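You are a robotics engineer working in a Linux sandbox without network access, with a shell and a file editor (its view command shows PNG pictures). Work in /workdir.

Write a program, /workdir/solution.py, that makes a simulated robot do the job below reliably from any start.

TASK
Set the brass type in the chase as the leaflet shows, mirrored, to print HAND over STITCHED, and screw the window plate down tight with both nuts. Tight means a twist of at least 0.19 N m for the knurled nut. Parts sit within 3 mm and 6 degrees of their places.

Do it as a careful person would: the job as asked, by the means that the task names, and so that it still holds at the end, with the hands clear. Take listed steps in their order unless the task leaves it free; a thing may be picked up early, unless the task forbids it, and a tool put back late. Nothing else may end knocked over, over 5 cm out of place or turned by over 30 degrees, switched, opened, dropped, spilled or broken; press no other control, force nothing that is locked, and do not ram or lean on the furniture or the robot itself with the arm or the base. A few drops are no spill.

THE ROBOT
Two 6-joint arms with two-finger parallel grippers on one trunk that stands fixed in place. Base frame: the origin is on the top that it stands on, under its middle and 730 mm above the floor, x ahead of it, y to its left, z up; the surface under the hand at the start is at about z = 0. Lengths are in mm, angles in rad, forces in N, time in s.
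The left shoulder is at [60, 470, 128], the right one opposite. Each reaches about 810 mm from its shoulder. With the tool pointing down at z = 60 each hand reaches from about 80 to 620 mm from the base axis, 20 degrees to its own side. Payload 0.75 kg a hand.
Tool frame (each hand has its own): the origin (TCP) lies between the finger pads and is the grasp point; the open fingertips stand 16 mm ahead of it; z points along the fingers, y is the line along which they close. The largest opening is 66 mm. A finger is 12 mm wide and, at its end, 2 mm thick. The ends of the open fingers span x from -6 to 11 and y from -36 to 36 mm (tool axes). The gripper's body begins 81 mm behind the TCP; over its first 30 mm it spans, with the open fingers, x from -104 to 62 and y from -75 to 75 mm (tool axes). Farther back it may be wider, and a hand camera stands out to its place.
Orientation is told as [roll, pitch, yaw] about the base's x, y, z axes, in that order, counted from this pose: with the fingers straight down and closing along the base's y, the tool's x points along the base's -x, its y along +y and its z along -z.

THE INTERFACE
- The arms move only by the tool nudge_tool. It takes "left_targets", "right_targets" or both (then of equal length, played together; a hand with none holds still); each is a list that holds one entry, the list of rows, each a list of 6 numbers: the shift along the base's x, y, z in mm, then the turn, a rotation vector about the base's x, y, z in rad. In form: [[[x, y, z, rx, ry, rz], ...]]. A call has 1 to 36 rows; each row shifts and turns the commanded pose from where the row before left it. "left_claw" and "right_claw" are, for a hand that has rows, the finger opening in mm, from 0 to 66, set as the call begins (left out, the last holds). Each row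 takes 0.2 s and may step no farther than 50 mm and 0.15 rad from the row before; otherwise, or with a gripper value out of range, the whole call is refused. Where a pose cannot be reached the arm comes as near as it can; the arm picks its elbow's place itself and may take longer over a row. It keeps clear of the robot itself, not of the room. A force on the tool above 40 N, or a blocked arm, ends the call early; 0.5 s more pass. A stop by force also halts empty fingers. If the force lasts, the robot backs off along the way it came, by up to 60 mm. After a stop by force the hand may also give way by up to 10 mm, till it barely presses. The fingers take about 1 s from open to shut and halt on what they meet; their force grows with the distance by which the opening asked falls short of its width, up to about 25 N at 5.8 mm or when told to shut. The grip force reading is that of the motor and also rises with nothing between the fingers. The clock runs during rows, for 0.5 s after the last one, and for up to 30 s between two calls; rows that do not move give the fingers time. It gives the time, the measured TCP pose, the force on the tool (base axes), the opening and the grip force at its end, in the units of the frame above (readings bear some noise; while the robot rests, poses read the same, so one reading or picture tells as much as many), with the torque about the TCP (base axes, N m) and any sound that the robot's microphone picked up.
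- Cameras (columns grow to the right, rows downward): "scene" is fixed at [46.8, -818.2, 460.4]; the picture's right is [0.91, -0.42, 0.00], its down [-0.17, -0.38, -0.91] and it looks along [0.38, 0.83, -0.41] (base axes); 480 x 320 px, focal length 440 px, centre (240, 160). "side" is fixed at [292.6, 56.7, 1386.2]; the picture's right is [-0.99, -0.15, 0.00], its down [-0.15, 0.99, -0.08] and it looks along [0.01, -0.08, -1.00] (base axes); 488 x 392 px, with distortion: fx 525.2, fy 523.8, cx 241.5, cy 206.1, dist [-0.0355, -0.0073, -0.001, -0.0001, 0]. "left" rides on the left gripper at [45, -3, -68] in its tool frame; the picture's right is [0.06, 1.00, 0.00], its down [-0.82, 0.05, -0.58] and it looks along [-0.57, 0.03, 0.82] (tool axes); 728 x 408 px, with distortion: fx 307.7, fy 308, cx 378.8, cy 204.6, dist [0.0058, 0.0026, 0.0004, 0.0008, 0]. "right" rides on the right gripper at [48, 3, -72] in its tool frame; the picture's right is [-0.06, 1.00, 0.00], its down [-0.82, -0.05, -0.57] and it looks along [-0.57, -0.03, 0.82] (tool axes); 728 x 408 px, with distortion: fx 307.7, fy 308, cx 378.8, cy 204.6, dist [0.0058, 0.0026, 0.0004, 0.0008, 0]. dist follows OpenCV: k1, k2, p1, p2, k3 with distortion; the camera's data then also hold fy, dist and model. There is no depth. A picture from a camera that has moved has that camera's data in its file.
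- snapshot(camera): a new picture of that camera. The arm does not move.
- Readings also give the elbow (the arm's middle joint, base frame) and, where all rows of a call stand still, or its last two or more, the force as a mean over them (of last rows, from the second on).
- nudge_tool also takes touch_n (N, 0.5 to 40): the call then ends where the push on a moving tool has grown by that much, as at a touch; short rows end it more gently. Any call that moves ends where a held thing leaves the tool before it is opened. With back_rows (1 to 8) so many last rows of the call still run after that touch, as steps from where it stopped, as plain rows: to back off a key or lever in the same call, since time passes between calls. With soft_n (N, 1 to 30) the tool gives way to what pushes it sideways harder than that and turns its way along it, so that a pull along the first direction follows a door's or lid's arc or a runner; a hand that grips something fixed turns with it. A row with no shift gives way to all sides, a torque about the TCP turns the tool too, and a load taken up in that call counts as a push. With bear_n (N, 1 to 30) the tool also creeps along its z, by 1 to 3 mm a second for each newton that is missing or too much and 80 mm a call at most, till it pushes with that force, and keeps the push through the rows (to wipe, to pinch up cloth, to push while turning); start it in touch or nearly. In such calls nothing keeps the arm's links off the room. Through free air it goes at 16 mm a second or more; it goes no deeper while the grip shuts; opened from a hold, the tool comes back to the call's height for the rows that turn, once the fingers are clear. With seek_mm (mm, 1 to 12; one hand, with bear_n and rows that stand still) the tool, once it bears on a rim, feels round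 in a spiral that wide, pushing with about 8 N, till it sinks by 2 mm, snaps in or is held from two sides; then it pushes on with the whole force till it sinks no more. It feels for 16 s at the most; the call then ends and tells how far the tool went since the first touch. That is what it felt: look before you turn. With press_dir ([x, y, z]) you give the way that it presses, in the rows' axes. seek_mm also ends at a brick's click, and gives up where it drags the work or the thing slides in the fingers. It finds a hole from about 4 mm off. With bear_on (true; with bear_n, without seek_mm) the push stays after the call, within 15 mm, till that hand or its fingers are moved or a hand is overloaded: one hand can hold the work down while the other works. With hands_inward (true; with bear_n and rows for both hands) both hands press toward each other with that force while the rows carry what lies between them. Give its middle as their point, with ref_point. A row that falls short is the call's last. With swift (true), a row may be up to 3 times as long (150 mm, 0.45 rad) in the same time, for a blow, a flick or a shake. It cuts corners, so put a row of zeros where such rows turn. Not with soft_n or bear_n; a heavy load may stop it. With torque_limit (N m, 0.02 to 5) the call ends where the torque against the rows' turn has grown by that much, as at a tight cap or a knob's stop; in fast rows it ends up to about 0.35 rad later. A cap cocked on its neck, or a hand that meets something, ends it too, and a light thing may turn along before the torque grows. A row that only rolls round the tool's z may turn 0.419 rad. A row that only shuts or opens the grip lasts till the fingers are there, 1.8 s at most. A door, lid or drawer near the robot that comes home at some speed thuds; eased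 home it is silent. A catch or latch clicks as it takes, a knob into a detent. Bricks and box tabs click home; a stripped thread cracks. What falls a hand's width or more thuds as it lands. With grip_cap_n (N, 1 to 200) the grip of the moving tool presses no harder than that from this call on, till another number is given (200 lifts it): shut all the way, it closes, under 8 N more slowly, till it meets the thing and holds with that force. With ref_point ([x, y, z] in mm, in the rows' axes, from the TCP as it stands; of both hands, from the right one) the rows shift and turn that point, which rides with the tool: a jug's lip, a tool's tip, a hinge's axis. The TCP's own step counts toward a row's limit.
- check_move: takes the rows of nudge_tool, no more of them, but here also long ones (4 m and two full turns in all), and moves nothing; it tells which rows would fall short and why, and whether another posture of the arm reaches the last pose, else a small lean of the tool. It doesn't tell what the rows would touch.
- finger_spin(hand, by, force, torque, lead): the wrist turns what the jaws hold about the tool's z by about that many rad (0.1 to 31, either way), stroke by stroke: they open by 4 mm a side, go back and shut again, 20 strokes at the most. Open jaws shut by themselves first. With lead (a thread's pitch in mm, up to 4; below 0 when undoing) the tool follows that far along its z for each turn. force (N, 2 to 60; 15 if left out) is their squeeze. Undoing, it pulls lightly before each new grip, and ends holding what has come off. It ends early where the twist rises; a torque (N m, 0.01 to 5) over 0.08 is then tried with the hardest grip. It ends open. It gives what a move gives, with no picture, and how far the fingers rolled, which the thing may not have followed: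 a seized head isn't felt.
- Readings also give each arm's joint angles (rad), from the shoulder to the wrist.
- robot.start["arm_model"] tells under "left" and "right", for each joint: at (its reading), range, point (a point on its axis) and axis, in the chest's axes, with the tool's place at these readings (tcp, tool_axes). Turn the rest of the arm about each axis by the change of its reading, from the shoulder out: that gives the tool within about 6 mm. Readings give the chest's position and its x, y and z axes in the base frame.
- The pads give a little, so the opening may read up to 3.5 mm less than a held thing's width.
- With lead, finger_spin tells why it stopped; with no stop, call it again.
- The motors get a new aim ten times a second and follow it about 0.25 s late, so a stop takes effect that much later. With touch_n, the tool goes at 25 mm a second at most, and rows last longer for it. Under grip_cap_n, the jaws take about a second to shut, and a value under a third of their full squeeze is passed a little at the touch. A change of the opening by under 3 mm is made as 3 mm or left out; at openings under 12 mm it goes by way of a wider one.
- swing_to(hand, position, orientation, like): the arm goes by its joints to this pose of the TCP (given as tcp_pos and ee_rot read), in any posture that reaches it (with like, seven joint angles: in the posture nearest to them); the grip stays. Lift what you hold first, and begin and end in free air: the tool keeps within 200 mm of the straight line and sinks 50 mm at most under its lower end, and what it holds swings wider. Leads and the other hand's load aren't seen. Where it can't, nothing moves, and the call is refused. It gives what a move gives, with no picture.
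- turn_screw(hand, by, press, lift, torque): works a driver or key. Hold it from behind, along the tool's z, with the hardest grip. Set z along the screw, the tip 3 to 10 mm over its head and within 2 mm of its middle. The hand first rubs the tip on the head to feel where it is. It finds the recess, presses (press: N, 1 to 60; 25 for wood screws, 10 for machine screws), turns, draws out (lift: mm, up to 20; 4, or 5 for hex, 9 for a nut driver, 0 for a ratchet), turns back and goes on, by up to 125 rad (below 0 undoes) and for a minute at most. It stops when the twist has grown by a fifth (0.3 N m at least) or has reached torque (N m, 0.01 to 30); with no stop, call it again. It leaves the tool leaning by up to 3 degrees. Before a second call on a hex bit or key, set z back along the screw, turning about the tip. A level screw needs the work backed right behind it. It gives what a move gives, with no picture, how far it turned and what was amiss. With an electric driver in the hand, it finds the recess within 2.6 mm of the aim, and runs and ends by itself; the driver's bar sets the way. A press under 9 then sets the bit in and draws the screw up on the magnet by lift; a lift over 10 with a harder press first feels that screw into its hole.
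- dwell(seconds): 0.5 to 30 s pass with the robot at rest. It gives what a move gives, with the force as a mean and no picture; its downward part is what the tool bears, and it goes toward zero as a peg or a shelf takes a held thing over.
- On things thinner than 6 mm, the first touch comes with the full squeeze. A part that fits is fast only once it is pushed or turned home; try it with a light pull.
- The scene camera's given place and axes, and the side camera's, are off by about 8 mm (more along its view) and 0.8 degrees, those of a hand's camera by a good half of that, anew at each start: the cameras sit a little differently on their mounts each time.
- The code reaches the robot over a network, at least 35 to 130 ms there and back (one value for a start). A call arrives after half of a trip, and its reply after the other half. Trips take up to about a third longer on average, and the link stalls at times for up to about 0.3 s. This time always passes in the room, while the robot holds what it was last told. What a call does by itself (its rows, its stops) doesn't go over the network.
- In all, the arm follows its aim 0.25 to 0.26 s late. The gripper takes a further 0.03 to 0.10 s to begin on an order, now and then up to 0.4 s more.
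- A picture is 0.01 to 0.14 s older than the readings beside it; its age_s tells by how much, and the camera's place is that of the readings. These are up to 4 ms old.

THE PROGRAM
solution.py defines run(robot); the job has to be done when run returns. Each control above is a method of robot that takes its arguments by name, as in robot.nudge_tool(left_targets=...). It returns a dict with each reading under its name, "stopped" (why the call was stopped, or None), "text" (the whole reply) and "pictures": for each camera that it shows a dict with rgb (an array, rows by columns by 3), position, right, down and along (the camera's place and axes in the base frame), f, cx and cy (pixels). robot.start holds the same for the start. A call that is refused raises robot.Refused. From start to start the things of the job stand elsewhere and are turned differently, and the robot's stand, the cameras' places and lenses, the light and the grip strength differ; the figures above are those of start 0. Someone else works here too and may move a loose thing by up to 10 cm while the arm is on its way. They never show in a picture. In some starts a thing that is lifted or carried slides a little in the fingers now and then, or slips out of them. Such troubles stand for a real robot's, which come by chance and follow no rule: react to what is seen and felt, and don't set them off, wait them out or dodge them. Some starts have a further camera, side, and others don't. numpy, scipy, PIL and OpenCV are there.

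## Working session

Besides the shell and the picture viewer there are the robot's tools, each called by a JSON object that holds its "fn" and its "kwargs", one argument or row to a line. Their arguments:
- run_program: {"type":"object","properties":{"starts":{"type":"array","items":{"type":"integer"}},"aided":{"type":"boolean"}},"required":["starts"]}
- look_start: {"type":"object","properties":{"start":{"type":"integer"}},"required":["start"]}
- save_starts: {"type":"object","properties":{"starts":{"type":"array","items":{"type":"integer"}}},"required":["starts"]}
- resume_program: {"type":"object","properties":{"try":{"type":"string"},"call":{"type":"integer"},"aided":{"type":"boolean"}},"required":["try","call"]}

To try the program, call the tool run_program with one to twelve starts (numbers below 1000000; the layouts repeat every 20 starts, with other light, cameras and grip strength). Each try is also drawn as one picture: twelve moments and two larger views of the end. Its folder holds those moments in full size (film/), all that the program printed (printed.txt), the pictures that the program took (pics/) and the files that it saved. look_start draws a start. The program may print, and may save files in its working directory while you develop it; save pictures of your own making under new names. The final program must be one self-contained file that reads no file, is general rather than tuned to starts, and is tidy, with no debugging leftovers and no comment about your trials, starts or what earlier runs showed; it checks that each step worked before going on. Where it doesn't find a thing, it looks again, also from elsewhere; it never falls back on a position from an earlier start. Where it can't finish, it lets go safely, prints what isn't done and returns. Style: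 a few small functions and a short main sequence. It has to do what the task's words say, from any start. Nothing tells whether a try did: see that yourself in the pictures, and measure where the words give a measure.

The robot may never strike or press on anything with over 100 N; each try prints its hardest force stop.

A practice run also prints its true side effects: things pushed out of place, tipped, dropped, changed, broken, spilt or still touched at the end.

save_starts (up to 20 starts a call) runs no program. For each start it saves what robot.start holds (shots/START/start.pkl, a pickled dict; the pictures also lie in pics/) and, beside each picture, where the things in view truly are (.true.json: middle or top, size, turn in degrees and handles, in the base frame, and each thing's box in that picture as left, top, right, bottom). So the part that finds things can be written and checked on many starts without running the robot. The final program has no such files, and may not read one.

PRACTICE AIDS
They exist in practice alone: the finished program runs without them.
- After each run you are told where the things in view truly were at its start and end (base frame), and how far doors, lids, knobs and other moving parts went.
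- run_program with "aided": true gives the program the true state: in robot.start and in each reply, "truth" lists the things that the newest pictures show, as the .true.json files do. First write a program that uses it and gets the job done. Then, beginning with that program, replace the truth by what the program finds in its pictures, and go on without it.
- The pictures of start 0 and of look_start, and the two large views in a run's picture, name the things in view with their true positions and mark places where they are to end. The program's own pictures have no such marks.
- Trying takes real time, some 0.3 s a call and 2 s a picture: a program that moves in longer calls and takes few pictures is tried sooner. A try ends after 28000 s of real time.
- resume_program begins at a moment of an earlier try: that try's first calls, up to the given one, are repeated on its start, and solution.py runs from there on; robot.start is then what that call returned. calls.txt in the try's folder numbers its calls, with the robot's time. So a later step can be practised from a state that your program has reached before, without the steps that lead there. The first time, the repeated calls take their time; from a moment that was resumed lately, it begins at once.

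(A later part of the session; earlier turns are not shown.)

```bash
cd /workdir && cat src/e_find.py src/f_arm.py
```

```text
# ---------------------------------------------------------------- finding things

LOOSE = np.array([10, 10, 10, 0.05, 0.05, 0.15])


def find_mount(view, opening):
    """The camera's true pose in the hand's frame, from the fingers in its picture, and how well they fit."""
    shape = finger_shape(opening)
    local, normals, _ = expected_edges(view, shape, view.hand, [])
    shifts = grid(np.arange(-16, 17.0), np.arange(-12, 13.0), np.arange(-21, 22, 1.5))
    pixels = view.project(apply(view.hand, local + shifts[:, None]))
    light = cv2.GaussianBlur(np.log(view.rgb.mean(2) + 10), (0, 0), 1.5)
    score = np.minimum(sample(light, pixels + 3 * normals) - sample(light, pixels - 3 * normals), 0.5).mean(1)
    guess = view.hand @ shift(*shifts[score.argmax()])
    hand, share, _ = fit(view, shape, guess, [5, 5, 5, 0.003, 0.003, 0.003], spans=(6, 4, 2, 2))
    return inv(hand) @ view.pose, share


def resting_faces():
    """Each way that a block can rest: its name, the outline of the bright face on top, and its pose under that."""
    faces = [(name, rings, shift(z=-FACE)) for name, rings in GLYPHS.items() if rings]
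    faces.append((BLANK, [BODY], shift(z=-body_top(BLANK))))
    for name in (UNREAD, BLANK):
        top = body_top(name)
        half = np.array([[0, 9.8], [5.2, 9.8], [5.2, 6.95], [top, 6.95]]) - (10, 0)
        faces.append((name, [np.vstack([half * (1, -1), half[::-1]])], shift(-10, 0, -7.35) @ turn(Y * PI / 2)))
        droop = turn(X * (PI / 2 + np.arctan(2.9 / (top - 5.2))))
        faces.append((name, [box(-7.35, 7.35, -top / 2, top / 2)], droop @ shift(0, -7.5, -top / 2)))
    return faces + [(UNREAD, [FOOT], turn(X * PI))]


def face_templates():
    """Small pictures, a pixel to the millimetre, of each face at each turn, and the area in which each counts."""
    poses, pictures, areas = [], [], []
    for name, rings, pose in resting_faces():
        for angle in np.arange(36) * PI / 18:
            corners = [((ring @ rot(Z * angle)[:2, :2].T + 15) * 4 * 16 + 24).round().astype(np.int32) for ring in rings]
            face = cv2.fillPoly(np.zeros((124, 124), np.uint8), corners, 255, cv2.LINE_8, 4)
            area = cv2.dilate(face, cv2.getStructuringElement(cv2.MORPH_ELLIPSE, (23, 23)))
            poses.append((name, turn(Z * angle) @ pose))
            pictures.append(cv2.resize(cv2.GaussianBlur(face, (0, 0), 1.5), (31, 31), interpolation=cv2.INTER_AREA))
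            areas.append(cv2.resize(area, (31, 31), interpolation=cv2.INTER_AREA) > 127)
    pictures, areas = (np.reshape(a, (len(poses), -1)).astype(np.float32) for a in (pictures, areas))
    pictures -= (pictures * areas).sum(1, keepdims=True) / areas.sum(1, keepdims=True)
    return poses, unit(pictures * areas), areas


FACE_POSES, FACE_PICTURES, FACE_AREAS = face_templates()


def brass_spots(view):
    """The picture's brightness in brass, and the middles of the bright patches."""
    red, blue = view.rgb[..., 0], view.rgb[..., 2]
    brass = np.maximum(red - blue, 0) * red / 150
    peaks = cv2.dilate(brass, np.ones((17, 17), np.uint8))
    bright = (brass > 0.55 * peaks) & (peaks > 25) & (blue < 0.85 * red) & (view.hidden == 0)
    _, _, stats, middles = cv2.connectedComponentsWithStats(bright.astype(np.uint8))
    ground = view.on_level(middles, 30)
    distance = norm(ground - view.eye)
    slant = (ground - view.eye) @ view.pose[:3, 2] / distance
    area = stats[:, 4] * distance ** 3 * slant ** 3 / view.focal.prod() / (view.eye[2] - 30)
    keep = (area > 15) & (area < 750) & (distance < 1.7 * (view.eye[2] - 30))
    return brass, middles[keep][np.argsort(-area[keep])]


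def block_guesses(view, brass, spot):
    """Names and poses of the blocks whose top face looks most like the patch, best first."""
    offsets, guesses = grid(np.arange(-3, 4.0), np.arange(-3, 4.0))[:, ::-1], []
    for level in (17, 30, 43):
        middle = view.on_level(spot, level)
        patch = sample(brass, view.project(middle + grid(np.arange(-18, 19), np.arange(-18, 19), [0])[:, [1, 0, 2]]))
        windows = np.lib.stride_tricks.sliding_window_view(np.sqrt(patch + 5).reshape(37, 37), (31, 31)).reshape(49, -1)
        spread = windows ** 2 @ FACE_AREAS.T - (windows @ FACE_AREAS.T) ** 2 / FACE_AREAS.sum(1)
        match = windows @ FACE_PICTURES.T / np.sqrt(np.maximum(spread, 1))
        for k in np.argsort(-match.max(0))[:24]:
            name, pose = FACE_POSES[k]
            guesses.append((match[:, k].max(), name, shift(*middle + np.r_[offsets[match[:, k].argmax()], 0]) @ pose))
    guesses.sort(key=lambda guess: -guess[0])
    chosen = []
    for match, name, pose in guesses:
        if match > max(0.6, guesses[0][0] - 0.15) and not any(name == n and alike(name, pose, p) for _, n, p in chosen):
            chosen.append((match, name, pose))
    return chosen[:5]


def alike(name, a, b):
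    """Whether a block is turned about the same way in both poses."""
    along_row = a[:3, 0] @ b[:3, 0]
    return a[:3, 2] @ b[:3, 2] > 0.8 and (abs(along_row) if name in HALF_WAY_ROUND else along_row) > 0.8


def find_blocks(view, wanted):
    """The blocks in the picture, as far as wanted says so of their places."""
    brass, spots = brass_spots(view)
    found = []
    for spot in spots:
        known = cast(view.eye, view.rays([spot]), [(SHAPES[thing.name], thing.pose) for thing in found])[1][0]
        if known == GROUND and wanted(view.on_level(spot, 30)):
            results = []
            for match, name, guess in block_guesses(view, brass, spot):
                pose, share, count = fit(view, SHAPES[name], guess, LOOSE)
                if share > 0.55 and count > 40:
                    results.append(Thing(name, pose, (share + match) / 2, view))
            found += sorted(results, key=lambda thing: -thing.quality)[:1]
    return found


def dark_spots(view):
    """Which pixels belong to small black things, and the middles of those patches."""
    scale = view.focal[0] / (view.eye[2] - 10)
    dark = cv2.GaussianBlur(view.rgb @ CHANNELS[DARK].astype(np.float32), (0, 0), 1)
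    around = cv2.morphologyEx(dark, cv2.MORPH_OPEN, np.ones((int(45 * scale),) * 2, np.uint8))
    red, green, blue = cv2.split(cv2.GaussianBlur(view.rgb, (0, 0), 1))
    black = ((dark > 0.6 * around) & (around < -20) & (red < 1.3 * blue + 4) & (green < 1.2 * red + 4)).astype(np.float32)
    density = cv2.GaussianBlur(black * (view.hidden == 0), (0, 0), 7 * scale)
    peaks = (density > 0.3) & (density == cv2.dilate(density, np.ones((int(25 * scale),) * 2, np.uint8)))
    return black, cv2.connectedComponentsWithStats(peaks.astype(np.uint8))[3][1:]


def find_nuts(view, wanted):
    """The nuts in the picture, flat, leaning or on edge: black within their outline and not beyond it."""
    black, spots = dark_spots(view)
    found = []
    for middle in filter(wanted, view.on_level(spots, 15)):
        results = []
        for yaw, tilt in [(0, 0), *grid(np.arange(6) * PI / 3, [0.8]), *grid(np.arange(6) * PI / 6, [PI / 2])]:
            guess = upright(*middle, yaw) @ turn(Y * tilt)
            pose, share, _ = fit(view, SHAPES[NUT], guess, [15, 15, 15, .2, .2, .2], spans=(6, 3, 2))
            nut = Thing(NUT, pose @ turn(X * PI * (pose[2, 2] < 0)))
            ring = view.silhouette(nut)
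            inside, outside = (ring.mean(0) + scale * (ring - ring.mean(0)) for scale in (0.8, 1.25))
            quality = (share + sample(black, inside).mean() + 1 - sample(black, outside).mean()) / 3
            if quality > 0.85 and share > 0.65 and view.shows(outside).mean() > 0.9 and -40 < pose[2, 3] < 70:
                results.append(nut._replace(quality=quality + 0.03 * stands(nut), view=view))
        found += sorted(results, key=lambda thing: -thing.quality)[:1]
    return found


def find_flat(views, shape):
    """The chase or the plate, by its outline against the mat: its pose and how well it fits."""
    spots = grid(np.arange(-140, 141, 2), np.arange(-140, 141, 2), [-5000])
    solid = np.float32(cast(Z * 5000, unit(spots), [(shape, np.eye(4))])[1] != GROUND).reshape(141, 141)
    rim = cv2.dilate(solid, np.ones((11, 11), np.uint8)) - solid
    pattern = rim / rim.sum() - solid / solid.sum()
    turned = {angle: cv2.warpAffine(pattern, cv2.getRotationMatrix2D((70, 70), np.degrees(angle), 1), (141, 141))
              for angle in np.arange(45) * PI / 45}
    table, guesses = grid(np.arange(-40, 700, 2), np.arange(-500, 500, 2), [30]).reshape(370, 500, 3), []
    for view in views:
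        mat = view.mat(table).astype(np.float32)
        for angle, pattern in turned.items():
            _, score, _, (column, row) = cv2.minMaxLoc(cv2.matchTemplate(mat, pattern, cv2.TM_CCORR))
            guesses.append((score, view, upright(*table[row + 70, column + 70], angle)))
    guesses.sort(key=lambda guess: -guess[0])
    results = [locate(view, shape, guess @ turn(Z * half), 12) for _, view, guess in guesses[:4] for half in (0, PI)]
    return max(results, key=lambda result: result[1] * result[2])[:2]


def locate(view, shape, guess, reach, others=()):
    """Fit a long, level shape that lies within reach of the guess."""
    spread, step = [reach] * 3 + [.01 + reach / 500] * 3, min(3, reach / 4)
    if reach <= 2:
        return fit(view, shape, guess, spread, others, (3, 2, 2))
    guesses = search(view, shape, guess, (reach, reach, min(reach, 12)), step, np.r_[-1, 0, 1] * step / 70, others)
    results = [fit(view, shape, guess, spread, others, (6, 4, 3)) for guess in guesses[:1 + 3 * (reach > 12)]]
    return fit(view, shape, max(results, key=lambda result: result[1] * result[2])[0], spread, others, (3, 2, 2))


# ---------------------------------------------------------------- the arms

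TRAVEL = 110


class Arm:
    """One arm. Its poses are the hand's: level when the fingers point down, x away from the camera, z up."""

    USED = [0, 1, 3, 4, 5, 6]

    def __init__(self, robot, hand):
        self.robot, self.hand, self.side = robot, hand, 1 if hand == "left" else -1
        model = robot.start["arm_model"][hand]
        chest = frame(np.transpose(robot.start["chest axes"]), robot.start["chest position"])
        self.at, self.ranges = np.array(model["at"])[self.USED], np.array(model["range"])[self.USED]
        self.points = apply(chest, model["point"])[self.USED]
        self.axes = unit(np.array(model["axis"])[self.USED] @ chest[:3, :3].T)
        self.home = chest @ frame(rot(rotvec(np.transpose(model["tool_axes"]))), model["tcp"]) @ turn(Y * PI)
        self.read(robot.start)
        self.mount = self.given_mount = inv(self.pose) @ camera_pose(robot.start["pictures"][hand])
        self.aim, self.plan, self.way, self.held = self.pose, self.joints, np.zeros(6), None

    def read(self, reply):
        self.reply, self.opening = reply, reply[self.hand + "_opening"]
        axes = Rotation.from_euler("xyz", reply[self.hand + "_ee_rot"]).as_matrix()
        self.pose = frame(axes, reply[self.hand + "_tcp_pos"])
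        self.joints = self.solve(self.pose, np.array(reply[self.hand + "_joint angles"])[self.USED])

    def forward(self, joints):
        """The hand's pose at these joint angles, and its Jacobian."""
        pose, axes, points = np.eye(4), [], []
        for axis, point, angle in zip(self.axes, self.points, joints - self.at):
            axes.append(pose[:3, :3] @ axis)
            points.append(apply(pose, point))
            spin = rot(axis * angle)
            pose = pose @ frame(spin, point - spin @ point)
        pose = pose @ self.home
        return pose, np.c_[np.cross(axes, pose[:3, 3] - points), axes].T

    def solve(self, pose, near=None):
        """Joint angles for the pose: close to those given, or else with the elbow up and the wrist unwound."""
        if near is None:
            out = pose[:2, 3] + 200 * pose[:2, 2] - self.points[0, :2]
            bearing, first = (np.arctan2(v[1], v[0]) for v in (out, self.home[:2, 3] - self.points[0, :2]))
            near = np.array([self.at[0] + (bearing - first) * self.axes[0, 2], 0.3, 1.2, 0, 1.6, 0])
            reached, jacobian = self.forward(near)
            near[5] = wrap(heading(pose) - heading(reached)) * np.sign(jacobian[5, 5])
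        joints, weights = np.array(near, float), np.array([1, 1, 1, 200, 200, 200])
        for _ in range(30):
            reached, jacobian = self.forward(joints)
            error, jacobian = between(reached, pose) * weights, jacobian * weights[:, None]
            if norm(error) < 0.002:
                break
            step = np.linalg.solve(jacobian.T @ jacobian + 4 * np.eye(6), jacobian.T @ error)
            joints += step * min(1, 0.4 / abs(step).max())
        return joints

    def strain(self, poses):
        """How awkward each pose is for the arm: 0 if it is easy, without end if it is near a joint's limit."""
        upper, fore, hand = norm(np.diff([*self.points[[1, 2, 4]], self.home[:3, 3]], axis=0))
        wrist = poses[..., :3, 3] + hand * poses[..., :3, 2] - self.points[1]
        bend = np.arccos(np.clip((norm(wrist) ** 2 - upper ** 2 - fore ** 2) / (2 * upper * fore), -1, 1))
        slope = (np.arcsin(unit(wrist)[..., 2]) - bend / 2)[..., None]
        forearm = np.einsum("...i,...ij", unit(wrist * (1, 1, 0)) * np.cos(slope) + Z * np.sin(slope), poses[..., :3, :3])
        roll, pitch = abs(np.arctan2(forearm[..., 1], forearm[..., 0])), np.arccos(-forearm[..., 2])
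        easy = (bend > 0.3) & (bend < 2.7) & (slope[..., 0] + bend > 0.27) & (pitch < 2.1) & (roll < 2.8)
        return np.where(easy, 0.6 * np.maximum(0.75 - bend, 0) + np.maximum(bend - 2.3, 0) + 0.02 * roll ** 2, np.inf)

    def reaches(self, *goals):
        """Whether the hand gets to the last of these poses without meeting the robot itself."""
        if min(norm(goals[-1][:2, 3] - post) for post in (self.points[1, :2], 0)) > 260:
            return True
        poses = [self.aim, *[self.forward(joints)[0] for joints in self.route(self.joints, goals[0], 45)][3::4], *goals]
        rows = [between(a, b).tolist() for a, b in zip(poses, poses[1:])]
        short = self.robot.check_move(**{self.hand + "_targets": [rows]})["text"].split("(")[0]
        return str(len(rows)) not in short.replace(",", " ").split()

    def lag(self, joints, way):
        """How far friction and weight leave each joint behind its aim when it moves that way."""
        reach = abs(self.forward(joints)[1][2, 1])
        return np.where(way > 0, [4, 0, 3, 3, 4, 4], [-3, -0.095 * reach, -17, -3, -5, -4]) / 1000

    def route(self, joints, goal, pace):
        """Joint angles along a straight line to the goal, the wrist turning the way that it has room for."""
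        start, end = self.forward(joints)[0], self.solve(goal)
        count = int(max(norm(goal[:3, 3] - start[:3, 3]) / pace, abs(end - joints)[3:].max() / 0.14)) + 1
        for share in np.arange(1, count + 1) / count:
            blend = joints + share * (end - joints)
            place = start[:3, 3] + share * (goal[:3, 3] - start[:3, 3])
            yield self.solve(frame(self.forward(blend)[0][:3, :3], place), blend)

    def push(self, *goals, pace=10, opening=None):
        """Go on from the last goal, whether or not something has held the hand back."""
        lag, aims = self.solve(self.aim, self.plan) - self.plan, []
        for goal in goals:
            for joints in list(self.route(self.plan, goal, pace)):
                step = joints - self.plan
                way = np.where(abs(step) > 0.001, np.sign(step), self.way)
                fresh = (way != self.way) | (abs(step) > 0.02)
                lag = np.where(fresh, self.lag(joints, way), lag)
                if not aims and (fresh & (abs(step) < 0.02))[1:3].any():
                    aims.append(self.forward(self.plan + lag)[0])
                aims.append(self.forward(joints + lag)[0])
                self.plan, self.way = joints, way
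        self.send(aims, opening)

    def go(self, *goals, pace=45, opening=None):
        """Move through free air from where the hand is."""
        self.plan = self.joints
        self.push(*goals, pace=pace, opening=opening)

    def travel(self, goal, opening=None):
        """Go over the top of everything, and make the aim known again if the arm has fallen short."""
        high = [shift(z=TRAVEL - pose[2, 3]) @ pose for pose in (self.pose, goal) if pose[2, 3] < TRAVEL - 15]
        self.go(*(high if norm(goal[:2, 3] - self.pose[:2, 3]) > 20 else []), goal, goal, opening=opening)
        if norm(between(self.pose, goal) * [1, 1, 1, 200, 200, 200]) > 20:
            self.swing(goal)

    def settle(self, goal, within=1.0, tries=4):
        for _ in range(tries):
            if norm(between(self.pose, goal) * [1, 1, 0.6, 40, 40, 70]) < within:
                break
            self.go(goal)

    def rest(self, joints, lowering=0.5):
        """The aim that leaves the joints at these angles, with no urge to creep."""
        return self.forward(joints + lowering * self.lag(joints, 1) + (1 - lowering) * self.lag(joints, -1))[0]

    def relax(self, goal=None, lowering=0.5):
        """Aim at where the hand is, or at a goal close by, so that it presses on nothing."""
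        self.plan, self.way = self.joints if goal is None else self.solve(goal, self.joints), np.zeros(6)
        self.send([self.rest(self.plan, lowering)])

    def send(self, aims, opening=None, **options):
        rows = []
        for aim in aims:
            step = between(self.aim, aim)
            count = int(max(norm(step[:3]) / 49, norm(step[3:]) / 0.148)) + 1
            rows += [(step / count).tolist()] * count
            self.aim = aim
        claw = {} if opening is None else {self.hand + "_claw": opening}
        for first in range(0, len(rows), 36):
            self.read(self.robot.nudge_tool(**{self.hand + "_targets": [rows[first:first + 36]]}, **claw, **options))
            if self.reply["stopped"]:
                self.aim = self.pose
                raise Trouble(self.reply["stopped"])

    def grip(self, opening, **options):
        self.send([self.aim] * 2, opening, **options)

    def roll(self, angle, pace=0.41, **options):
        """Turn the last joint alone; why it was stopped, if it was."""
        count = int(abs(angle) / pace) + 1
        rows = [[0, 0, 0, *(self.aim[:3, 2] * angle / count).tolist()]] * count
        self.read(self.robot.nudge_tool(**{self.hand + "_targets": [rows]}, **options))
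        self.aim, stopped = self.aim @ turn(Z * angle), self.reply["stopped"]
        if stopped:
            self.swing(self.rest(self.joints), self.joints)
        return stopped or ""

    def swing(self, goal, near=None):
        """Go by the joints, which also makes the aim known again."""
        angles = Rotation.from_matrix(goal[:3, :3]).as_euler("xyz").tolist()
        self.plan, self.way, self.aim = self.solve(goal, near), np.zeros(6), goal
        like = np.insert(self.plan, 2, 0).tolist()
        self.read(self.robot.swing_to(hand=self.hand, position=goal[:3, 3].tolist(), orientation=angles, like=like))

    def view(self, picture):
        return View(picture, camera_pose(picture) @ inv(self.given_mount), self.mount)

    def look(self):
        return self.view(self.robot.snapshot(camera=self.hand)["pictures"][self.hand]).hide_fingers(self.opening)

    def park(self):
        self.swing(upright(230, 380 * self.side, 250, 0))

    def calibrate(self):
        """Find where the camera truly sits, from the start's picture and from the parking place."""
        first = find_mount(self.view(self.robot.start["pictures"][self.hand]), self.opening)
        self.park()
        second = find_mount(self.view(self.robot.snapshot(camera=self.hand)["pictures"][self.hand]), self.opening)
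        self.mount = max(first, second, key=lambda result: result[1])[0]
```

```bash
cd /workdir && cat src/g_bench.py src/h_plan.py
```

```text
# ---------------------------------------------------------------- the bench

MAT = 15.0
SPOTS = grid(np.arange(120, 521, 20), np.arange(-400, 401, 20), [MAT])
DISC = np.array([point for point in grid(np.arange(-36, 37, 9), np.arange(-36, 37, 9), [0]) if norm(point) < 38])


class Bench:
    """The two arms, and what is known of the things before them."""

    def __init__(self, robot):
        self.arms = [Arm(robot, hand) for hand in HANDS]
        self.arm, self.chase, self.count, self.surveys = None, None, 0, 0
        self.things, self.failed = [], []
        self.free, self.green = np.zeros(len(SPOTS), bool), np.zeros(len(SPOTS), bool)

    def use(self, arm):
        if self.arm not in (None, arm):
            self.arm.travel(shift(z=max(0, 160 - self.arm.pose[2, 3])) @ self.arm.pose)
            self.arm.park()
        self.arm = arm

    def viewpoints(self):
        """Arms and poses from which the whole table shows; they differ from one survey to the next."""
        back, aside, height = [(0, 0, 220), (40, 40, 170), (15, -25, 190)][self.surveys % 3]
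        self.surveys += 1
        rows = [(130, 0.3), (170 + back, 0), (255 + back, 0), (340 + back, 0), (400, -0.15)]
        return [(arm, shift(x, arm.side * y, height) @ turn(Y * pitch)) for arm in self.arms
                for y, order in ((320 + aside, 1), (135 + aside, -1)) for x, pitch in rows[::order]]

    def pictures(self, viewpoints):
        for arm, pose in viewpoints:
            self.use(arm)
            arm.travel(pose, None if arm.held else 66)
            yield arm.look()

    def survey(self):
        """Look at everything afresh."""
        views = list(self.pictures(self.viewpoints()))
        chase, share = find_flat(views, CHASES[self.count])
        if share < 0.55:
            raise Trouble("the chase was not found")
        self.chase, self.things = chase, []
        for view in views:
            self.note_room(view)
        for view in views:
            self.note_things(view)
        if self.count <= len(TYPE):
            plate, share = find_flat(views, SHAPES[PLATE])
            self.things += [Thing(PLATE, plate, share)] * bool(share > 0.5)

    def note_room(self, view):
        """Note where the mat is, and where it is bare."""
        seen = view.mat(SPOTS[:, None] + DISC)
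        near = norm(SPOTS - view.eye) < 2 * (view.eye[2] - MAT)
        covered, bare = (seen < 0).sum(1) > 1, (seen > 0).mean(1) > 0.8
        self.free = np.where(near & (covered | bare), ~covered, self.free)
        self.green |= near & (view.mat(SPOTS) > 0) & ((seen > 0).mean(1) > 0.3)

    def behind_mat(self, point):
        """Whether the point lies beyond the mat's far edge, where the leaflet stands."""
        edge = SPOTS[self.green & (abs(SPOTS[:, 1] - np.clip(point[1], -150, 150)) < 50), 0]
        return point[0] > edge.max(initial=0) + 45 + 0.2 * max(0, abs(point[1]) - 150)

    def note_things(self, view, around=None):
        """Add the loose things in the picture to those known. Around the given point they replace the old ones."""
        chase, margin = self.chase, 45
        if view.shows(view.project(apply(chase, grid([-100, -50, 0, 50, 100], [-30, 30], [0])))).any():
            pose, share, count = locate(view, CHASES[self.count], chase, 33)
            if share > 0.55 and count > 100:
                chase, margin = pose, 0

        def loose(point):
            mounted = [seat[:3, 3] for name, seat in zip(PARTS[:self.count], SEATS) if name != PLATE]
            return not self.behind_mat(point) and all(norm((apply(inv(chase), point) - place)[:2]) > 10 + margin
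                                                      for place in mounted)

        def wanted(point):
            return loose(point) and (around is None or norm(point[:2] - around[:2]) < 120)

        blocks = find_blocks(view, wanted) if self.count < len(TYPE) else []
        seen = [thing for thing in blocks + find_nuts(view, wanted) if loose(middle_of(thing))]
        unmatched = [thing for thing in self.things if thing.name != PLATE]
        for thing in sorted(seen, key=lambda new: min([apart(new, old) for old in unmatched], default=0)):
            old = min(unmatched, key=lambda old: apart(thing, old), default=None)
            if old is not None and apart(thing, old) < 45:
                unmatched = [other for other in unmatched if other is not old]
                if around is None and worth(old) > worth(thing):
                    continue
                self.forget(old)
            self.things.append(thing)
        if around is not None:
            self.forget(*[old for old in unmatched if self.in_plain_sight(old, view)
                          and norm(middle_of(old)[:2] - around[:2]) < 100])
            self.chase = chase if norm(chase[:2, 3] - self.chase[:2, 3]) > 20 else self.chase
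        return seen

    @staticmethod
    def in_plain_sight(thing, view):
        return view.shows(view.project(middle_of(thing) + DISC * 0.7)).all()

    def forget(self, *things):
        self.things = [thing for thing in self.things if not any(thing is other for other in things)]

    def views_near(self, point):
        """Pictures from all viewpoints, beginning with those nearest to the point."""
        return self.pictures(sorted(self.viewpoints(), key=lambda viewpoint: (
            viewpoint[0].side * point[1] < 0, norm(viewpoint[1][:2, 3] - point[:2]))))

    def find_chase(self):
        holder = self.arm
        for view in self.views_near(self.chase[:3, 3]):
            pose, share = find_flat([view], CHASES[self.count])
            if share > 0.6 and view.shows(view.project(apply(pose, grid([-110, 0, 110], [-30, 30], [0])))).mean() > 0.6:
                self.chase = pose
                break
        self.use(holder)

    def search_for(self, names, near):
        """Look around, beginning where the thing was last known, till one with any of these names shows."""
        if PLATE in names:
            return self.survey()
        for view in self.views_near(near):
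            self.note_room(view)
            self.note_things(view)
            if any(thing.name in names and thing.quality > 0.77 for thing in self.things):
                return

    def obstacles(self, thing):
        """Boxes that the hand keeps clear of when it goes for the thing: the pose and half the size of each."""
        boxes = [(np.eye(4), (45, 45, 20)), (np.eye(4), (22, 22, 600)), (self.chase @ shift(z=-8), (118, 38, 8))]
        boxes += [(shift(*arm.points[1, :2]), size) for arm in self.arms for size in ((85, 85, 20), (55, 55, 160))]
        boxes += [(self.chase @ seat @ shift(z=12), (7.5, 7, 12)) for seat in SEATS[:min(self.count, len(TYPE))]]
        boxes += [(self.chase @ shift(x, 0, 6), (3, 3, 7)) for x in (-STUD, STUD)]
        for other in self.things:
            if other.name == PLATE != thing.name or norm(middle_of(other)[:2] - middle_of(thing)[:2]) > 10:
                size = {NUT: (13, 13, 4.5), PLATE: (113, 29, 2)}.get(other.name, (7.2, 9, 12))
                boxes.append((frame(other.pose[:3, :3], middle_of(other)), size))
        return boxes


def apart(a, b):
    """How unlikely it is that two sightings are of the same thing."""
    return norm(middle_of(a)[:2] - middle_of(b)[:2]) + 29 * (a.name != b.name)


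def worth(thing):
    """How far a sighting is to be trusted."""
    return thing.quality - (norm(middle_of(thing) - thing.view.eye) / 2000 if thing.view else 0.3)


# ---------------------------------------------------------------- choosing a grip

# hold: the hand's pose in the thing's frame; lean: about the closing axis when it lets go; None if that rights it.
Grip = namedtuple("Grip", "cost arm thing hold opening lean direct")
LEANS = np.radians([0, 10, -10, 20, -20, 32, -32])
PAD = shift(3.5, 0, 11)
HOVER, DETOUR = 65, 3.0
HOUSING = np.array([[x, y, z] for z, reach in ((81, 104), (104, 125), (170, 125)) for x, y in [
    (reach, 0), (reach - 8, 30), (reach - 8, -30), (50, 65), (50, -65), (0, 75), (0, -75), (-45, 55), (-45, -55),
    (-62, 0)]] + [[-58, 20, 58], [-58, -20, 58]])


def finger_points(opening, heights=(0, 7, 14, 24)):
    return np.array([[x, side * (opening / 2 + y), h - 16] for h in heights for side in (-1, 1)
                     for x in (-8.9 - 0.18 * h, -3.8, 1.3 + 0.37 * h) for y in (0, 2 + 0.45 * h)])


def crowding(hands, opening, boxes, floor):
    """How close the open hand comes to the boxes at each pose: 0 with room to spare, high if it would touch."""
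    local = np.vstack([finger_points(opening), HOUSING])
    margin = np.where(local[:, 2] > 40, 7, 0)
    points = local @ hands[:, :3, :3].transpose(0, 2, 1) + hands[:, None, :3, 3]
    gaps = np.where(margin, points[..., 2] - floor - MAT, 99)
    for pose, size in boxes:
        near = norm(hands[:, :2, 3] - pose[:2, 3]) < 220 + size[0]
        gaps[near] = np.minimum(gaps[near], norm(np.maximum(abs(apply(inv(pose), points[near])) - size, 0)))
    return np.interp((gaps - margin).min(1), [-7, 0, 2.5, 8], [12, 6, 0.6, 0])


def effort(arm, hands):
    return np.maximum(arm.strain(hands), arm.strain(hands @ shift(z=HOVER)))


def twins(thing):
    """The thing in each pose in which it looks the same."""
    if thing.name != NUT:
        turns = [turn(Z * half) for half in (0, PI)[:1 + (thing.name in HALF_WAY_ROUND)]]
    elif stands(thing):
        turns = [turn(Z * angle) for angle in np.arange(6) * PI / 6]
    else:
        level = turn(Z * np.arctan2(thing.pose[2, 1], thing.pose[2, 0]))
        turns = [level, level @ turn(Y * PI)]
    return [thing._replace(pose=thing.pose @ step) for step in turns]


def holds(thing):
    """The ways in which the fingers can take the thing: hold, width and lean."""
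    pose, floor, round_ = thing.pose, corners(thing)[:, 2].min(), thing.name == NUT
    widths = {NUT: (None, 26, 9), PLATE: (None, 57.6, None)}.get(thing.name, (14.5, 14, 23))
    for axis, width in enumerate(widths):
        if width is None or abs(pose[2, axis]) > 0.45:
            continue
        for closing in (pose[:3, axis], -pose[:3, axis]):
            up = pose[:3, 2] if stands(thing) else unit(Z - closing * closing[2])
            for lean in LEANS:
                axes = np.c_[np.cross(closing, up), closing, up] @ rot(Y * lean)
                if round_ or thing.name == PLATE:
                    pad = apply(pose, Z * (2.5 - 0.7 * round_)) - 2 * axes[:, 0] * round_ if stands(thing) else pose[:3, 3]
                elif stands(thing):
                    aside = -2.8 - 8 * max(0, axes[:, 2] @ pose[:3, 0]) if axis == 1 else 0
                    pad = apply(pose, (aside, 0, body_top(thing.name) - 4.6))
                else:
                    pad = apply(pose, Z * (12.5 if axis < 2 else 11))
                hand = frame(axes, pad) @ PAD
                clear = floor + 2 - 0.7 * round_ - apply(hand, finger_points(width, [0]))[:, 2].min()
                yield inv(pose) @ shift(z=max(0, clear) * (thing.name != PLATE)) @ hand, width, lean


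def fit_to_set(name, hold, slack=0):
    """Whether a thing so held can go straight to its place, without the fingers meeting the type."""
    limit = {NUT: 0.12, PLATE: 0.45}.get(name, 0.65)
    if abs(hold[1, 1]) < 0.95 or hold[2, 2] < np.cos(limit):
        return False
    if name in (NUT, PLATE):
        return abs(hold[0, 3]) < (5 if name == NUT else 25)
    fingers = apply(hold, finger_points(0, np.arange(0, 20, 1.5)))
    beside = fingers[fingers[:, 2] < body_top(name) + 0.5]
    return len(beside) > 36 and beside[:, 0].max() < 6.5 + slack and beside[:, 2].min() > 5.5


def righting(hold):
    """The lean that brings a thing so held nearest to upright, and the tilt that is then left."""
    tilt = np.arctan2(hold[2, 0], hold[2, 2])
    lean = np.clip(-tilt, -0.66, 0.58)
    return lean, tilt + lean


def grips(bench, thing, seat):
    """All grips on the thing, with what each costs apart from reaching it."""
    for twin in twins(thing):
        for hold, width, lean in holds(twin):
            left = righting(hold)[1]
            rights = abs(hold[2, 1]) < 0.3 and -0.01 < left < (0.55 if twin.pose[2, 2] > -0.7 else 2.0)
            for arm in bench.arms:
                at_seat = effort(arm, bench.chase @ seat @ hold) if fit_to_set(thing.name, hold) else np.inf
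                direct = at_seat < np.inf if stands(thing) else rights
                onward = DETOUR if not direct else at_seat + 0.2 * (hold[0, 0] < 0) if stands(thing) else 2 * left
                cost = onward + abs(lean) + 0.05 * (arm is not bench.arm)
                yield Grip(cost, arm, twin, hold, min(width + 14, 66), None if rights else lean, direct)


def beside_mat(grip):
    """Whether the thing lies on the table so near the mat that a finger would come down on the mat."""
    view, level = grip.thing.view, corners(grip.thing)[:, 2].min() + MAT
    if view is None or grip.thing.name == PLATE:
        return False
    ring = view.mat(np.c_[circle(24) + middle_of(grip.thing)[:2], np.full(20, level)])
    fingers = apply(grip.thing.pose @ grip.hold, finger_points(grip.opening + 2, [0, 6, 12]))
    low = fingers[fingers[:, 2] < level]
    return (ring > 0).sum() < 0.55 * (ring != 0).sum() and (view.mat(low * (1, 1, 0) + Z * level) > 0).any()


def resting_place(bench, grip, seat):
    """The best place on the mat for a thing held by this grip: cost, the hand's pose there and the thing at rest."""
    lean, left = righting(grip.hold) if grip.lean is None else (grip.lean, 0)
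    held = grip.thing._replace(pose=turn(Y * lean) @ inv(grip.hold), view=None)
    hand = shift(*-middle_of(held)[:2], -corners(held)[:, 2].min()) @ turn(Y * lean)
    rested = held._replace(pose=turn(-Y * wrap(left, PI / 2)) @ held.pose)
    rested = rested._replace(pose=shift(*-middle_of(rested)[:2], -corners(rested)[:, 2].min()) @ rested.pose)
    places = np.array([upright(*spot, yaw) for spot in SPOTS[bench.free] for yaw in np.arange(12) * PI / 6]).reshape(-1, 4, 4)
    cost = effort(grip.arm, places @ hand) + norm(places[:, :3, 3] - (bench.chase @ seat)[:3, 3]) / 1000
    best = np.argsort(cost)[:min(500, np.isfinite(cost).sum())]
    if not len(best):
        return np.inf, None, None
    places, cost, boxes = places[best], cost[best], bench.obstacles(grip.thing)
    onward = np.full(len(places), DETOUR)
    for then in grips(bench, rested, seat):
        if then.direct:
            hands = places @ then.thing.pose @ then.hold
            price = then.cost + effort(then.arm, hands)
            better = price < onward
            price[better] += crowding(hands[better], then.opening, boxes, MAT)
            onward = np.minimum(onward, price)
    cost += onward + crowding(places @ hand, grip.opening, boxes, MAT)
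    return cost.min(), places[cost.argmin()] @ hand, rested._replace(pose=places[cost.argmin()] @ rested.pose)


def reachable(grip):
    hand = grip.thing.pose @ grip.hold
    return grip.arm.reaches(hand @ shift(z=HOVER), hand @ shift(z=-4))


def choose_grip(bench, thing, seat):
    """The best grip on the thing: one that takes it to its seat or rights it, or else leads to such a one."""
    boxes, floor, options = bench.obstacles(thing), corners(thing)[:, 2].min(), []
    for grip in grips(bench, thing, seat):
        hand = grip.thing.pose @ grip.hold
        cost = grip.cost + effort(grip.arm, hand)
        if cost < np.inf:
            cost += sum(norm(between(hand, tried) * [1, 1, 1, 100, 100, 100]) < 30 for tried in bench.failed)
            for narrow in (0, 5)[:2 - (thing.name == PLATE)]:
                grip = grip._replace(opening=grip.opening - narrow)
                room = crowding(hand[None], grip.opening, boxes, floor)[0] + 5 * beside_mat(grip)
                options.append(grip._replace(cost=cost + room + narrow / 25))
    options.sort(key=lambda grip: grip.cost)
    best = np.inf, None
    for count, grip in enumerate(filter(reachable, options)):
        if grip.cost + 0.5 * (not grip.direct) >= best[0] or count == 24:
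            break
        onward = 0 if grip.direct else min(resting_place(bench, grip, seat)[0], 99)
        best = min(best, (grip.cost + onward, grip), key=lambda pair: pair[0])
    return best[1]
```

```bash
cd /workdir && cat src/i_move.py src/j_set.py src/k_clamp.py src/w_main.py
```

```text
# ---------------------------------------------------------------- taking and putting down

def refit(view, thing, reach):
    """The thing as it shows in a new picture, if it is within reach of where it was."""
    shape, free = SHAPES[thing.name], 0.001 if thing.name == NUT else 0.1
    if thing.name == PLATE:
        pose, share, count = locate(view, shape, thing.pose, reach)
    else:
        guess = search(view, shape, thing.pose, (reach, reach, reach / 2), 1.5)[0]
        pose, share, count = fit(view, shape, guess, [8, 8, 8, .04, .04, free], axes=guess[:3, :3])
    if share < (0.4 if thing.name == NUT else 0.5) or count < 30:
        raise Trouble(f"the {title(thing.name)} is not where it was")
    return Thing(thing.name, pose, share, view)


def sight(bench, hint, grip):
    """Look at a known thing from just above; what really lies there, if anything."""
    bench.use(grip.arm)
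    grip.arm.travel(grip.thing.pose @ grip.hold @ shift(-8, 0, HOVER), max(grip.opening, 50))
    view = grip.arm.look()
    bench.note_room(view)
    seen = bench.note_things(view, middle_of(hint))
    bench.forget(hint)
    if hint.name == PLATE:
        seen = [refit(view, hint, 36)]
        bench.things += seen
    seen = [thing for thing in seen if could_be(thing, hint.name) or hint.name == UNREAD != NUT != thing.name]
    seen = [thing for thing in seen if norm(middle_of(thing)[:2] - middle_of(hint)[:2]) < 60]
    return min(seen, key=lambda thing: norm(middle_of(thing) - middle_of(hint)), default=None)


def could_be(thing, name):
    """Whether it is the part of that name, or a block whose face does not show."""
    return thing.name == name or name in [*TYPE, UNREAD] and thing.name in (BLANK, UNREAD) and (
        thing.name == UNREAD or not stands(thing))


def find(bench, name, seat):
    """Bring a hand over a thing that could be the named part; the grip for it."""
    thing, searches, last = None, 0, bench.chase[:3, 3]
    for _ in range(25):
        known = [other for other in bench.things if could_be(other, name)]
        hint = thing or max(known, default=None, key=lambda other: (
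            worth(other) + 0.1 * stands(other) + 0.2 * (other.name == name)
            - norm(middle_of(other) - (bench.chase @ seat)[:3, 3]) / 2000))
        if hint is None:
            if searches == 3:
                break
            searches += 1
            bench.search_for([name, UNREAD][:1 + (name in TYPE)], last)
            continue
        last, grip = middle_of(hint), choose_grip(bench, hint, seat)
        if grip is None:
            bench.forget(hint)
            thing = None
            continue
        turned = norm(between(grip.arm.pose, grip.thing.pose @ grip.hold)[3:])
        if thing and grip.arm is bench.arm and turned < 0.45:
            return grip
        thing = sight(bench, hint, grip)
        thing = thing if thing and could_be(thing, name) else None
    raise Unfinished(f"the {title(name)} was not found within reach")


def pick(bench, grip):
    """Close in on the thing by sight, take it and lift it."""
    arm, thing = grip.arm, grip.thing
    bench.failed.append(thing.pose @ grip.hold)
    up, reach = 18, 9
    for _ in range(6):
        goal = thing.pose @ grip.hold @ shift(z=up)
        arm.go(goal, pace=20 if reach > 5 else 9, opening=grip.opening)
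        arm.settle(goal, 2 if up else 1.2, 2)
        thing = refit(arm.look(), thing, reach)
        off = abs((inv(thing.pose @ grip.hold) @ arm.pose)[:3, 3])
        if (off < (1.4, 2.5, 1.8)).all():
            break
        up, reach = 0 if off[1] < 3 and off[0] < 5 else min(up, 14), 4.5
    if (off > (3.5, 4, 3.5)).any():
        raise Trouble(f"the hand does not get to the {title(thing.name)}")
    arm.grip(0)
    if arm.opening < 6:
        raise Trouble("the fingers shut on nothing")
    bench.forget(*[other for other in bench.things if other.view is grip.thing.view
                   and norm(middle_of(other) - middle_of(grip.thing)) < 5])
    centring = shift(y=-(inv(thing.pose @ grip.hold) @ arm.pose)[1, 3])
    arm.held = grip._replace(thing=thing, hold=inv(thing.pose) @ arm.pose @ centring)
    arm.go(shift(z=15) @ arm.pose, shift(z=HOVER) @ arm.pose, pace=20)
    bench.note_room(watch_held(arm))
    bench.failed.pop()


def watch_held(arm, others=()):
    """A new picture, with the hold brought up to date from it, and the held thing masked."""
    view, thing = arm.look(), arm.held.thing
    if arm.opening < 6:
        raise Trouble(f"the {title(thing.name)} is not in the fingers")
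    shape, known, axes = HELD[thing.name], view.hand @ inv(arm.held.hold), view.hand[:3, :3]
    spread = np.array([.5, .2, .5, .004, .012, .0002 if thing.name == NUT else .004])
    spread[3] *= 1 + 3 * (thing.name in (NUT, PLATE))
    pose, share, count = fit(view, shape, known, spread, others, (3, 2, 2), axes)
    pad, best = view.hand @ inv(PAD), 1.3 * share * count
    for lean in (0, 0.2, -0.2, 0.45, -0.45)[:1 if thing.name == BLANK else 5]:
        if share > 0.65:
            break
        guess = search(view, shape, pad @ turn(Y * lean) @ inv(pad) @ known, (6, 6, 6), 1.5, others=others)[0]
        result = fit(view, shape, guess, 5 * spread, others, (4, 3, 2, 2), axes)
        if result[1] * result[2] > best and abs((inv(known) @ result[0])[:3, 3] @ (inv(known) @ view.hand)[:3, 1]) < 2.5:
            (pose, share, count), best = result, result[1] * result[2]
    arm.held = arm.held._replace(thing=thing._replace(pose=pose, quality=share), hold=inv(pose) @ view.hand)
    if thing.name != PLATE:
        view.hide(view.silhouette(arm.held.thing))
    return view


def lower(arm, goal):
    """Go down to about the goal in short steps, till the held thing rests on something."""
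    arm.go(goal @ shift(z=14), shift(z=14) @ goal, pace=20)
    for z in range(9, -20, -5):
        before = arm.pose[2, 3]
        arm.push(shift(z=z) @ goal, pace=3)
        if before - arm.pose[2, 3] < 2 and arm.pose[2, 3] - goal[2, 3] - z > 4:
            break


def let_go(arm, opening):
    arm.relax(lowering=0.8)
    arm.grip(opening)
    arm.held = None
    arm.go(arm.pose @ shift(z=18), arm.pose @ shift(z=HOVER - 10), pace=14)


def put_aside(bench, seat):
    """Put the held thing on a bare part of the mat, upright if it can be, for a better grip."""
    arm = bench.arm
    for _ in range(5):
        _, hand, rested = resting_place(bench, arm.held, seat)
        if hand is None:
            raise Unfinished("there is no room on the mat")
        if norm(between(arm.pose, hand @ shift(z=HOVER)) * [1, 1, 1, 100, 100, 100]) < 35:
            break
        arm.travel(hand @ shift(z=HOVER))
        bench.note_room(watch_held(arm))
    opening = arm.held.opening
    lower(arm, hand)
    let_go(arm, opening)
    bench.things.append(rested._replace(quality=1))


def regain(bench):
    """After trouble: lift the hand clear, make its aim known again, and note where a lost thing should be."""
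    arm = bench.arm
    below = arm.pose[:3, 3] * (1, 1, 0) + Z * MAT
    if arm.held and arm.opening < 6:
        bench.things.append(Thing(arm.held.thing.name, upright(*below, heading(arm.held.thing.pose))))
        arm.held = None
    opening = None if arm.held else max(arm.opening, 24)
    arm.send([arm.aim, arm.aim, shift(z=max(20, TRAVEL - arm.pose[2, 3])) @ arm.aim], opening)
    arm.swing(arm.pose)


# ---------------------------------------------------------------- setting the parts

def watch_chase(bench, reach, others=()):
    """Bring the chase's pose and the hold up to date from one picture."""
    arm, shape = bench.arm, CHASES[bench.count]
    view = watch_held(arm, [(shape, bench.chase)] * (reach < 12)) if arm.held else arm.look()
    others = [(HELD[arm.held.thing.name], arm.held.thing.pose)] if arm.held else others
    for wider in (reach, max(reach, 12), 33)[:1 + 2 * (reach < 33)]:
        pose, share, count = locate(view, shape, bench.chase, wider, others)
        if share > 0.5 and count > 60:
            bench.chase = pose
            return view
    raise ChaseLost("the chase is not where it was")


def offset(bench, seat, pose):
    """How far a pose is from the seat: along and about the seat's axes."""
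    return between(np.eye(4), inv(bench.chase @ seat) @ pose)


def over(bench, seat, x, y, z, tilt=0.0, dip=0.0, yaw=0.0):
    """The hand's pose with the held part this far from its seat, its far edge tilted down and its left end dipped."""
    return bench.chase @ seat @ upright(x, y, z, yaw) @ turn([-tilt, -dip, 0]) @ bench.arm.held.hold


def approach(bench, seat, place):
    bench.arm.travel(over(bench, seat, *place))
    watch_chase(bench, 33)


def hover(bench, seat, place, within):
    """Bring the held part to a place just over its seat, by sight."""
    arm = bench.arm
    for reach in (8, 2, 2, 2, 2):
        arm.go(over(bench, seat, *place), pace=12)
        arm.settle(over(bench, seat, *place), min(within), 2)
        watch_chase(bench, reach)
        if (abs(offset(bench, seat, arm.held.thing.pose)[:3] - place[:3]) < within).all():
            break


def set_block(bench, seat):
    """Lower the block with one edge of its foot first, sweep it into the corner of the slot, then stand it straight."""
    arm, name = bench.arm, PARTS[bench.count]
    approach(bench, seat, (-7, -3, 46, 0.12))
    for firm in (0, 1.5, 3):
        hover(bench, seat, (-5.5, -3, 10.5, 0.12), (2.5, 2, 4.5))
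        if not fit_to_set(name, arm.held.hold, 2.5):
            break
        arm.go(over(bench, seat, -5, -3, 3, 0.12), pace=4)
        arm.push(over(bench, seat, 2 + firm, -3, 2.5, 0.12), pace=3)
        arm.push(over(bench, seat, 1 + firm, -3, 0, 0.12), over(bench, seat, 1 + firm, 3 + firm, -1, 0.12), pace=3)
        arm.push(over(bench, seat, 1 + firm, 0.5, -1.5), pace=3)
        watch_chase(bench, 2)
        if (abs(offset(bench, seat, arm.held.thing.pose)) < (2.5, 1.5, 2.6, .06, .1, .08)).all():
            let_go(arm, 23)
            return True
        arm.go(shift(z=12) @ arm.pose, pace=6)
    return False


def set_plate(bench, seat):
    """Hook the far window over its row, then rock the plate level so that the near row and the studs pass too."""
    arm, slant = bench.arm, (0.17, 0.015)
    approach(bench, seat, (0, 0, 45))
    for firm in (3, 5, 4):
        hover(bench, seat, (-2.5, 2.5, 24, *slant), (1.5, 1.5, 4))
        arm.go(over(bench, seat, -2.5, 2.5, 17.5, *slant), pace=4)
        steps = [(-2.5, 2.5, 13.5, *slant), (-2.5, -1 - firm, 11.5, *slant), (1 + firm, -firm, 10.5, *slant), (0, firm, 9.5, 0.17),
                 (0, firm, 8.5, 0.06), (0, -firm, 7.5, 0.06), (0, -firm, 6), (0, firm, 4), (0, 0, -1)]
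        for _ in range(3):
            arm.push(*[over(bench, seat, *step) for step in steps], pace=3)
            watch_chase(bench, 2)
            x, y, z = offset(bench, seat, arm.held.thing.pose)[:3]
            if z < 5:
                let_go(arm, 66)
                return True
            steps = [(firm * np.cos(a), firm * np.sin(a), z - 4, 0, 0, 0.012 * np.sin(2.5 * a)) for a in np.arange(13)]
            steps.append((0, 0, z - 7))
        arm.go(shift(z=12) @ arm.pose, pace=6)
    return False


WOUND, UNWOUND, ON_TIP = -2.9, 2.95, 6.3  # the last joint at the ends of a stroke; a loose nut's height over its seat


def across(bench, seat):
    """The nut's seat, turned so that a hand over it looks across the chase with most of a stroke before it."""
    seats = [seat @ turn(Z * side * PI / 2) for side in (-1, 1)]
    return max(seats, key=lambda seat: wrap(bench.arm.solve(bench.chase @ seat)[5] + 0.25))


def start_nut(bench, seat):
    """Press the nut lightly on its stud, and slide it about till the stud's tip takes it."""
    arm, aim = bench.arm, np.zeros(2)
    seat = across(bench, seat) @ turn(-Z * heading(arm.held.hold))
    approach(bench, seat, (0, 0, 45))
    hover(bench, seat, (0, 0, 11.5), (1.2, 1.2, 2.5))
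    arm.go(over(bench, seat, 0, 0, 8), pace=2)
    for _ in range(6):
        arm.push(over(bench, seat, *aim, 5), pace=1.5)
        watch_chase(bench, 2)
        off = offset(bench, seat, arm.held.thing.pose)
        if norm(off[:2]) < 0.9 and off[2] < ON_TIP + 1.2:
            arm.relax()
            arm.grip(37)
            arm.held = None
            return True
        aim = 0.6 * aim - off[:2] - 0.5 * unit(off[:2])
    arm.go(shift(z=12) @ arm.pose, pace=6)
    return False


def surround_nut(bench, seat, height, aside=0.0):
    """Bring the open fingers round the nut on its stud, just clear of the plate; the nut's height over its seat."""
    arm, reach = bench.arm, 8
    arm.roll(arm.solve(bench.chase @ seat)[5] - arm.joints[5])
    for _ in range(9):
        view = watch_chase(bench, reach, [(MOUNTED[NUT], bench.chase @ seat @ shift(z=height))])
        pose, share, _ = fit(view, MOUNTED[NUT], bench.chase @ seat @ shift(z=height), [1, 1, 2, .02, .02, .0002],
                             [(CHASES[bench.count], bench.chase)], (8, 4, 2, 2))
        height = offset(bench, seat, pose)[2] if share > 0.6 else height
        hand = bench.chase @ seat @ shift(aside, 0, 13)
        off = abs(between(np.eye(4), inv(hand) @ arm.pose))
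        if (off < (2.2, 2.5, 1.9 + 0.5 * height, .05, .05, .2)).all():
            arm.relax(hand)
            return height
        if off[1] > 4.5 and off[2] > 6 + height or off[1] > 9:
            arm.go(arm.pose @ shift(z=max(0, 20 - off[2])), hand @ shift(z=20), pace=12)
        else:
            arm.go(hand, pace=8)
            arm.settle(hand, 1.5)
    raise Trouble("the fingers do not get round the nut")


def screw_down(bench, seat):
    """Run the nut down stroke by stroke with a light grip, then tighten it."""
    arm, seat, height = bench.arm, across(bench, seat), ON_TIP
    for _ in range(14):
        height = surround_nut(bench, seat, height)
        if height < 2.2:
            return tighten(bench, seat, height)
        arm.roll(UNWOUND - arm.joints[5])
        arm.grip(0, grip_cap_n=8)
        arm.roll(WOUND - UNWOUND, torque_limit=0.1)
        arm.grip(37, grip_cap_n=200)
        height -= 0.7
    return False


# ---------------------------------------------------------------- the job

def title(name):
    return {BLANK: "blank", "*": "lozenge", UNREAD: "block", NUT: NUT, PLATE: PLATE}.get(name, name + " block")


def seated(bench, thing):
    """Whether the thing is the next block or the plate, and sits in its place."""
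    name, seat = PARTS[bench.count], SEATS[bench.count]
    return thing.name == name != NUT and any(
        (abs(offset(bench, seat, twin.pose)) < (2.5, 2, 3, .09, .09, .09)).all() for twin in twins(thing))


def in_place(bench):
    """Whether the part just let go of shows in its seat. If not, it is noted as a loose thing there."""
    view = watch_chase(bench, 8)
    thing, others = Thing(PARTS[bench.count], bench.chase @ SEATS[bench.count]), [(CHASES[bench.count], bench.chase)]
    pose, share, _ = fit(view, SHAPES[thing.name], thing.pose, [2, 2, 2, .02, .02, .04], others)
    if share > 0.55 and seated(bench, thing._replace(pose=pose)):
        return True
    bench.things.append(thing._replace(quality=2))
    return False


def ready(bench):
    """Whether the hand holds the next part so that it can put it in."""
    name, seat, held = PARTS[bench.count], SEATS[bench.count], bench.arm.held
    return (held.direct and held.thing.name == name and fit_to_set(name, held.hold, 2.5)
            and effort(bench.arm, over(bench, seat, 0, 0, 0)) < np.inf)


def attempt(bench):
    """Fetch the next part and put it in, or else put it on the mat for a better grip."""
    name, seat = PARTS[bench.count], SEATS[bench.count]
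    if not bench.arm.held:
        grip = find(bench, name, seat)
        if seated(bench, grip.thing):
            bench.forget(*[thing for thing in bench.things if apart(thing, grip.thing) < 5])
            return True
        pick(bench, grip)
    if ready(bench):
        if {PLATE: set_plate, NUT: start_nut}.get(name, set_block)(bench, seat):
            return in_place(bench)
    if bench.arm.held:
        put_aside(bench, seat)
    return False


def mount(bench):
    """Mount the next part, beginning again after trouble."""
    trouble, bench.failed = None, []
    for _ in range(14):
        try:
            if trouble:
                regain(bench)
            if isinstance(trouble, ChaseLost):
                bench.find_chase()
            trouble = None
            if attempt(bench):
                bench.count += 1
                return
        except (Trouble, bench.arm.robot.Refused) as error:
            trouble = error
    raise Unfinished(f"the {title(PARTS[bench.count])} could not be put in")


def run(robot):
    bench = Bench(robot)
    for arm in bench.arms:
        arm.calibrate()
    bench.survey()
    while bench.count < len(TYPE):
        mount(bench)
```

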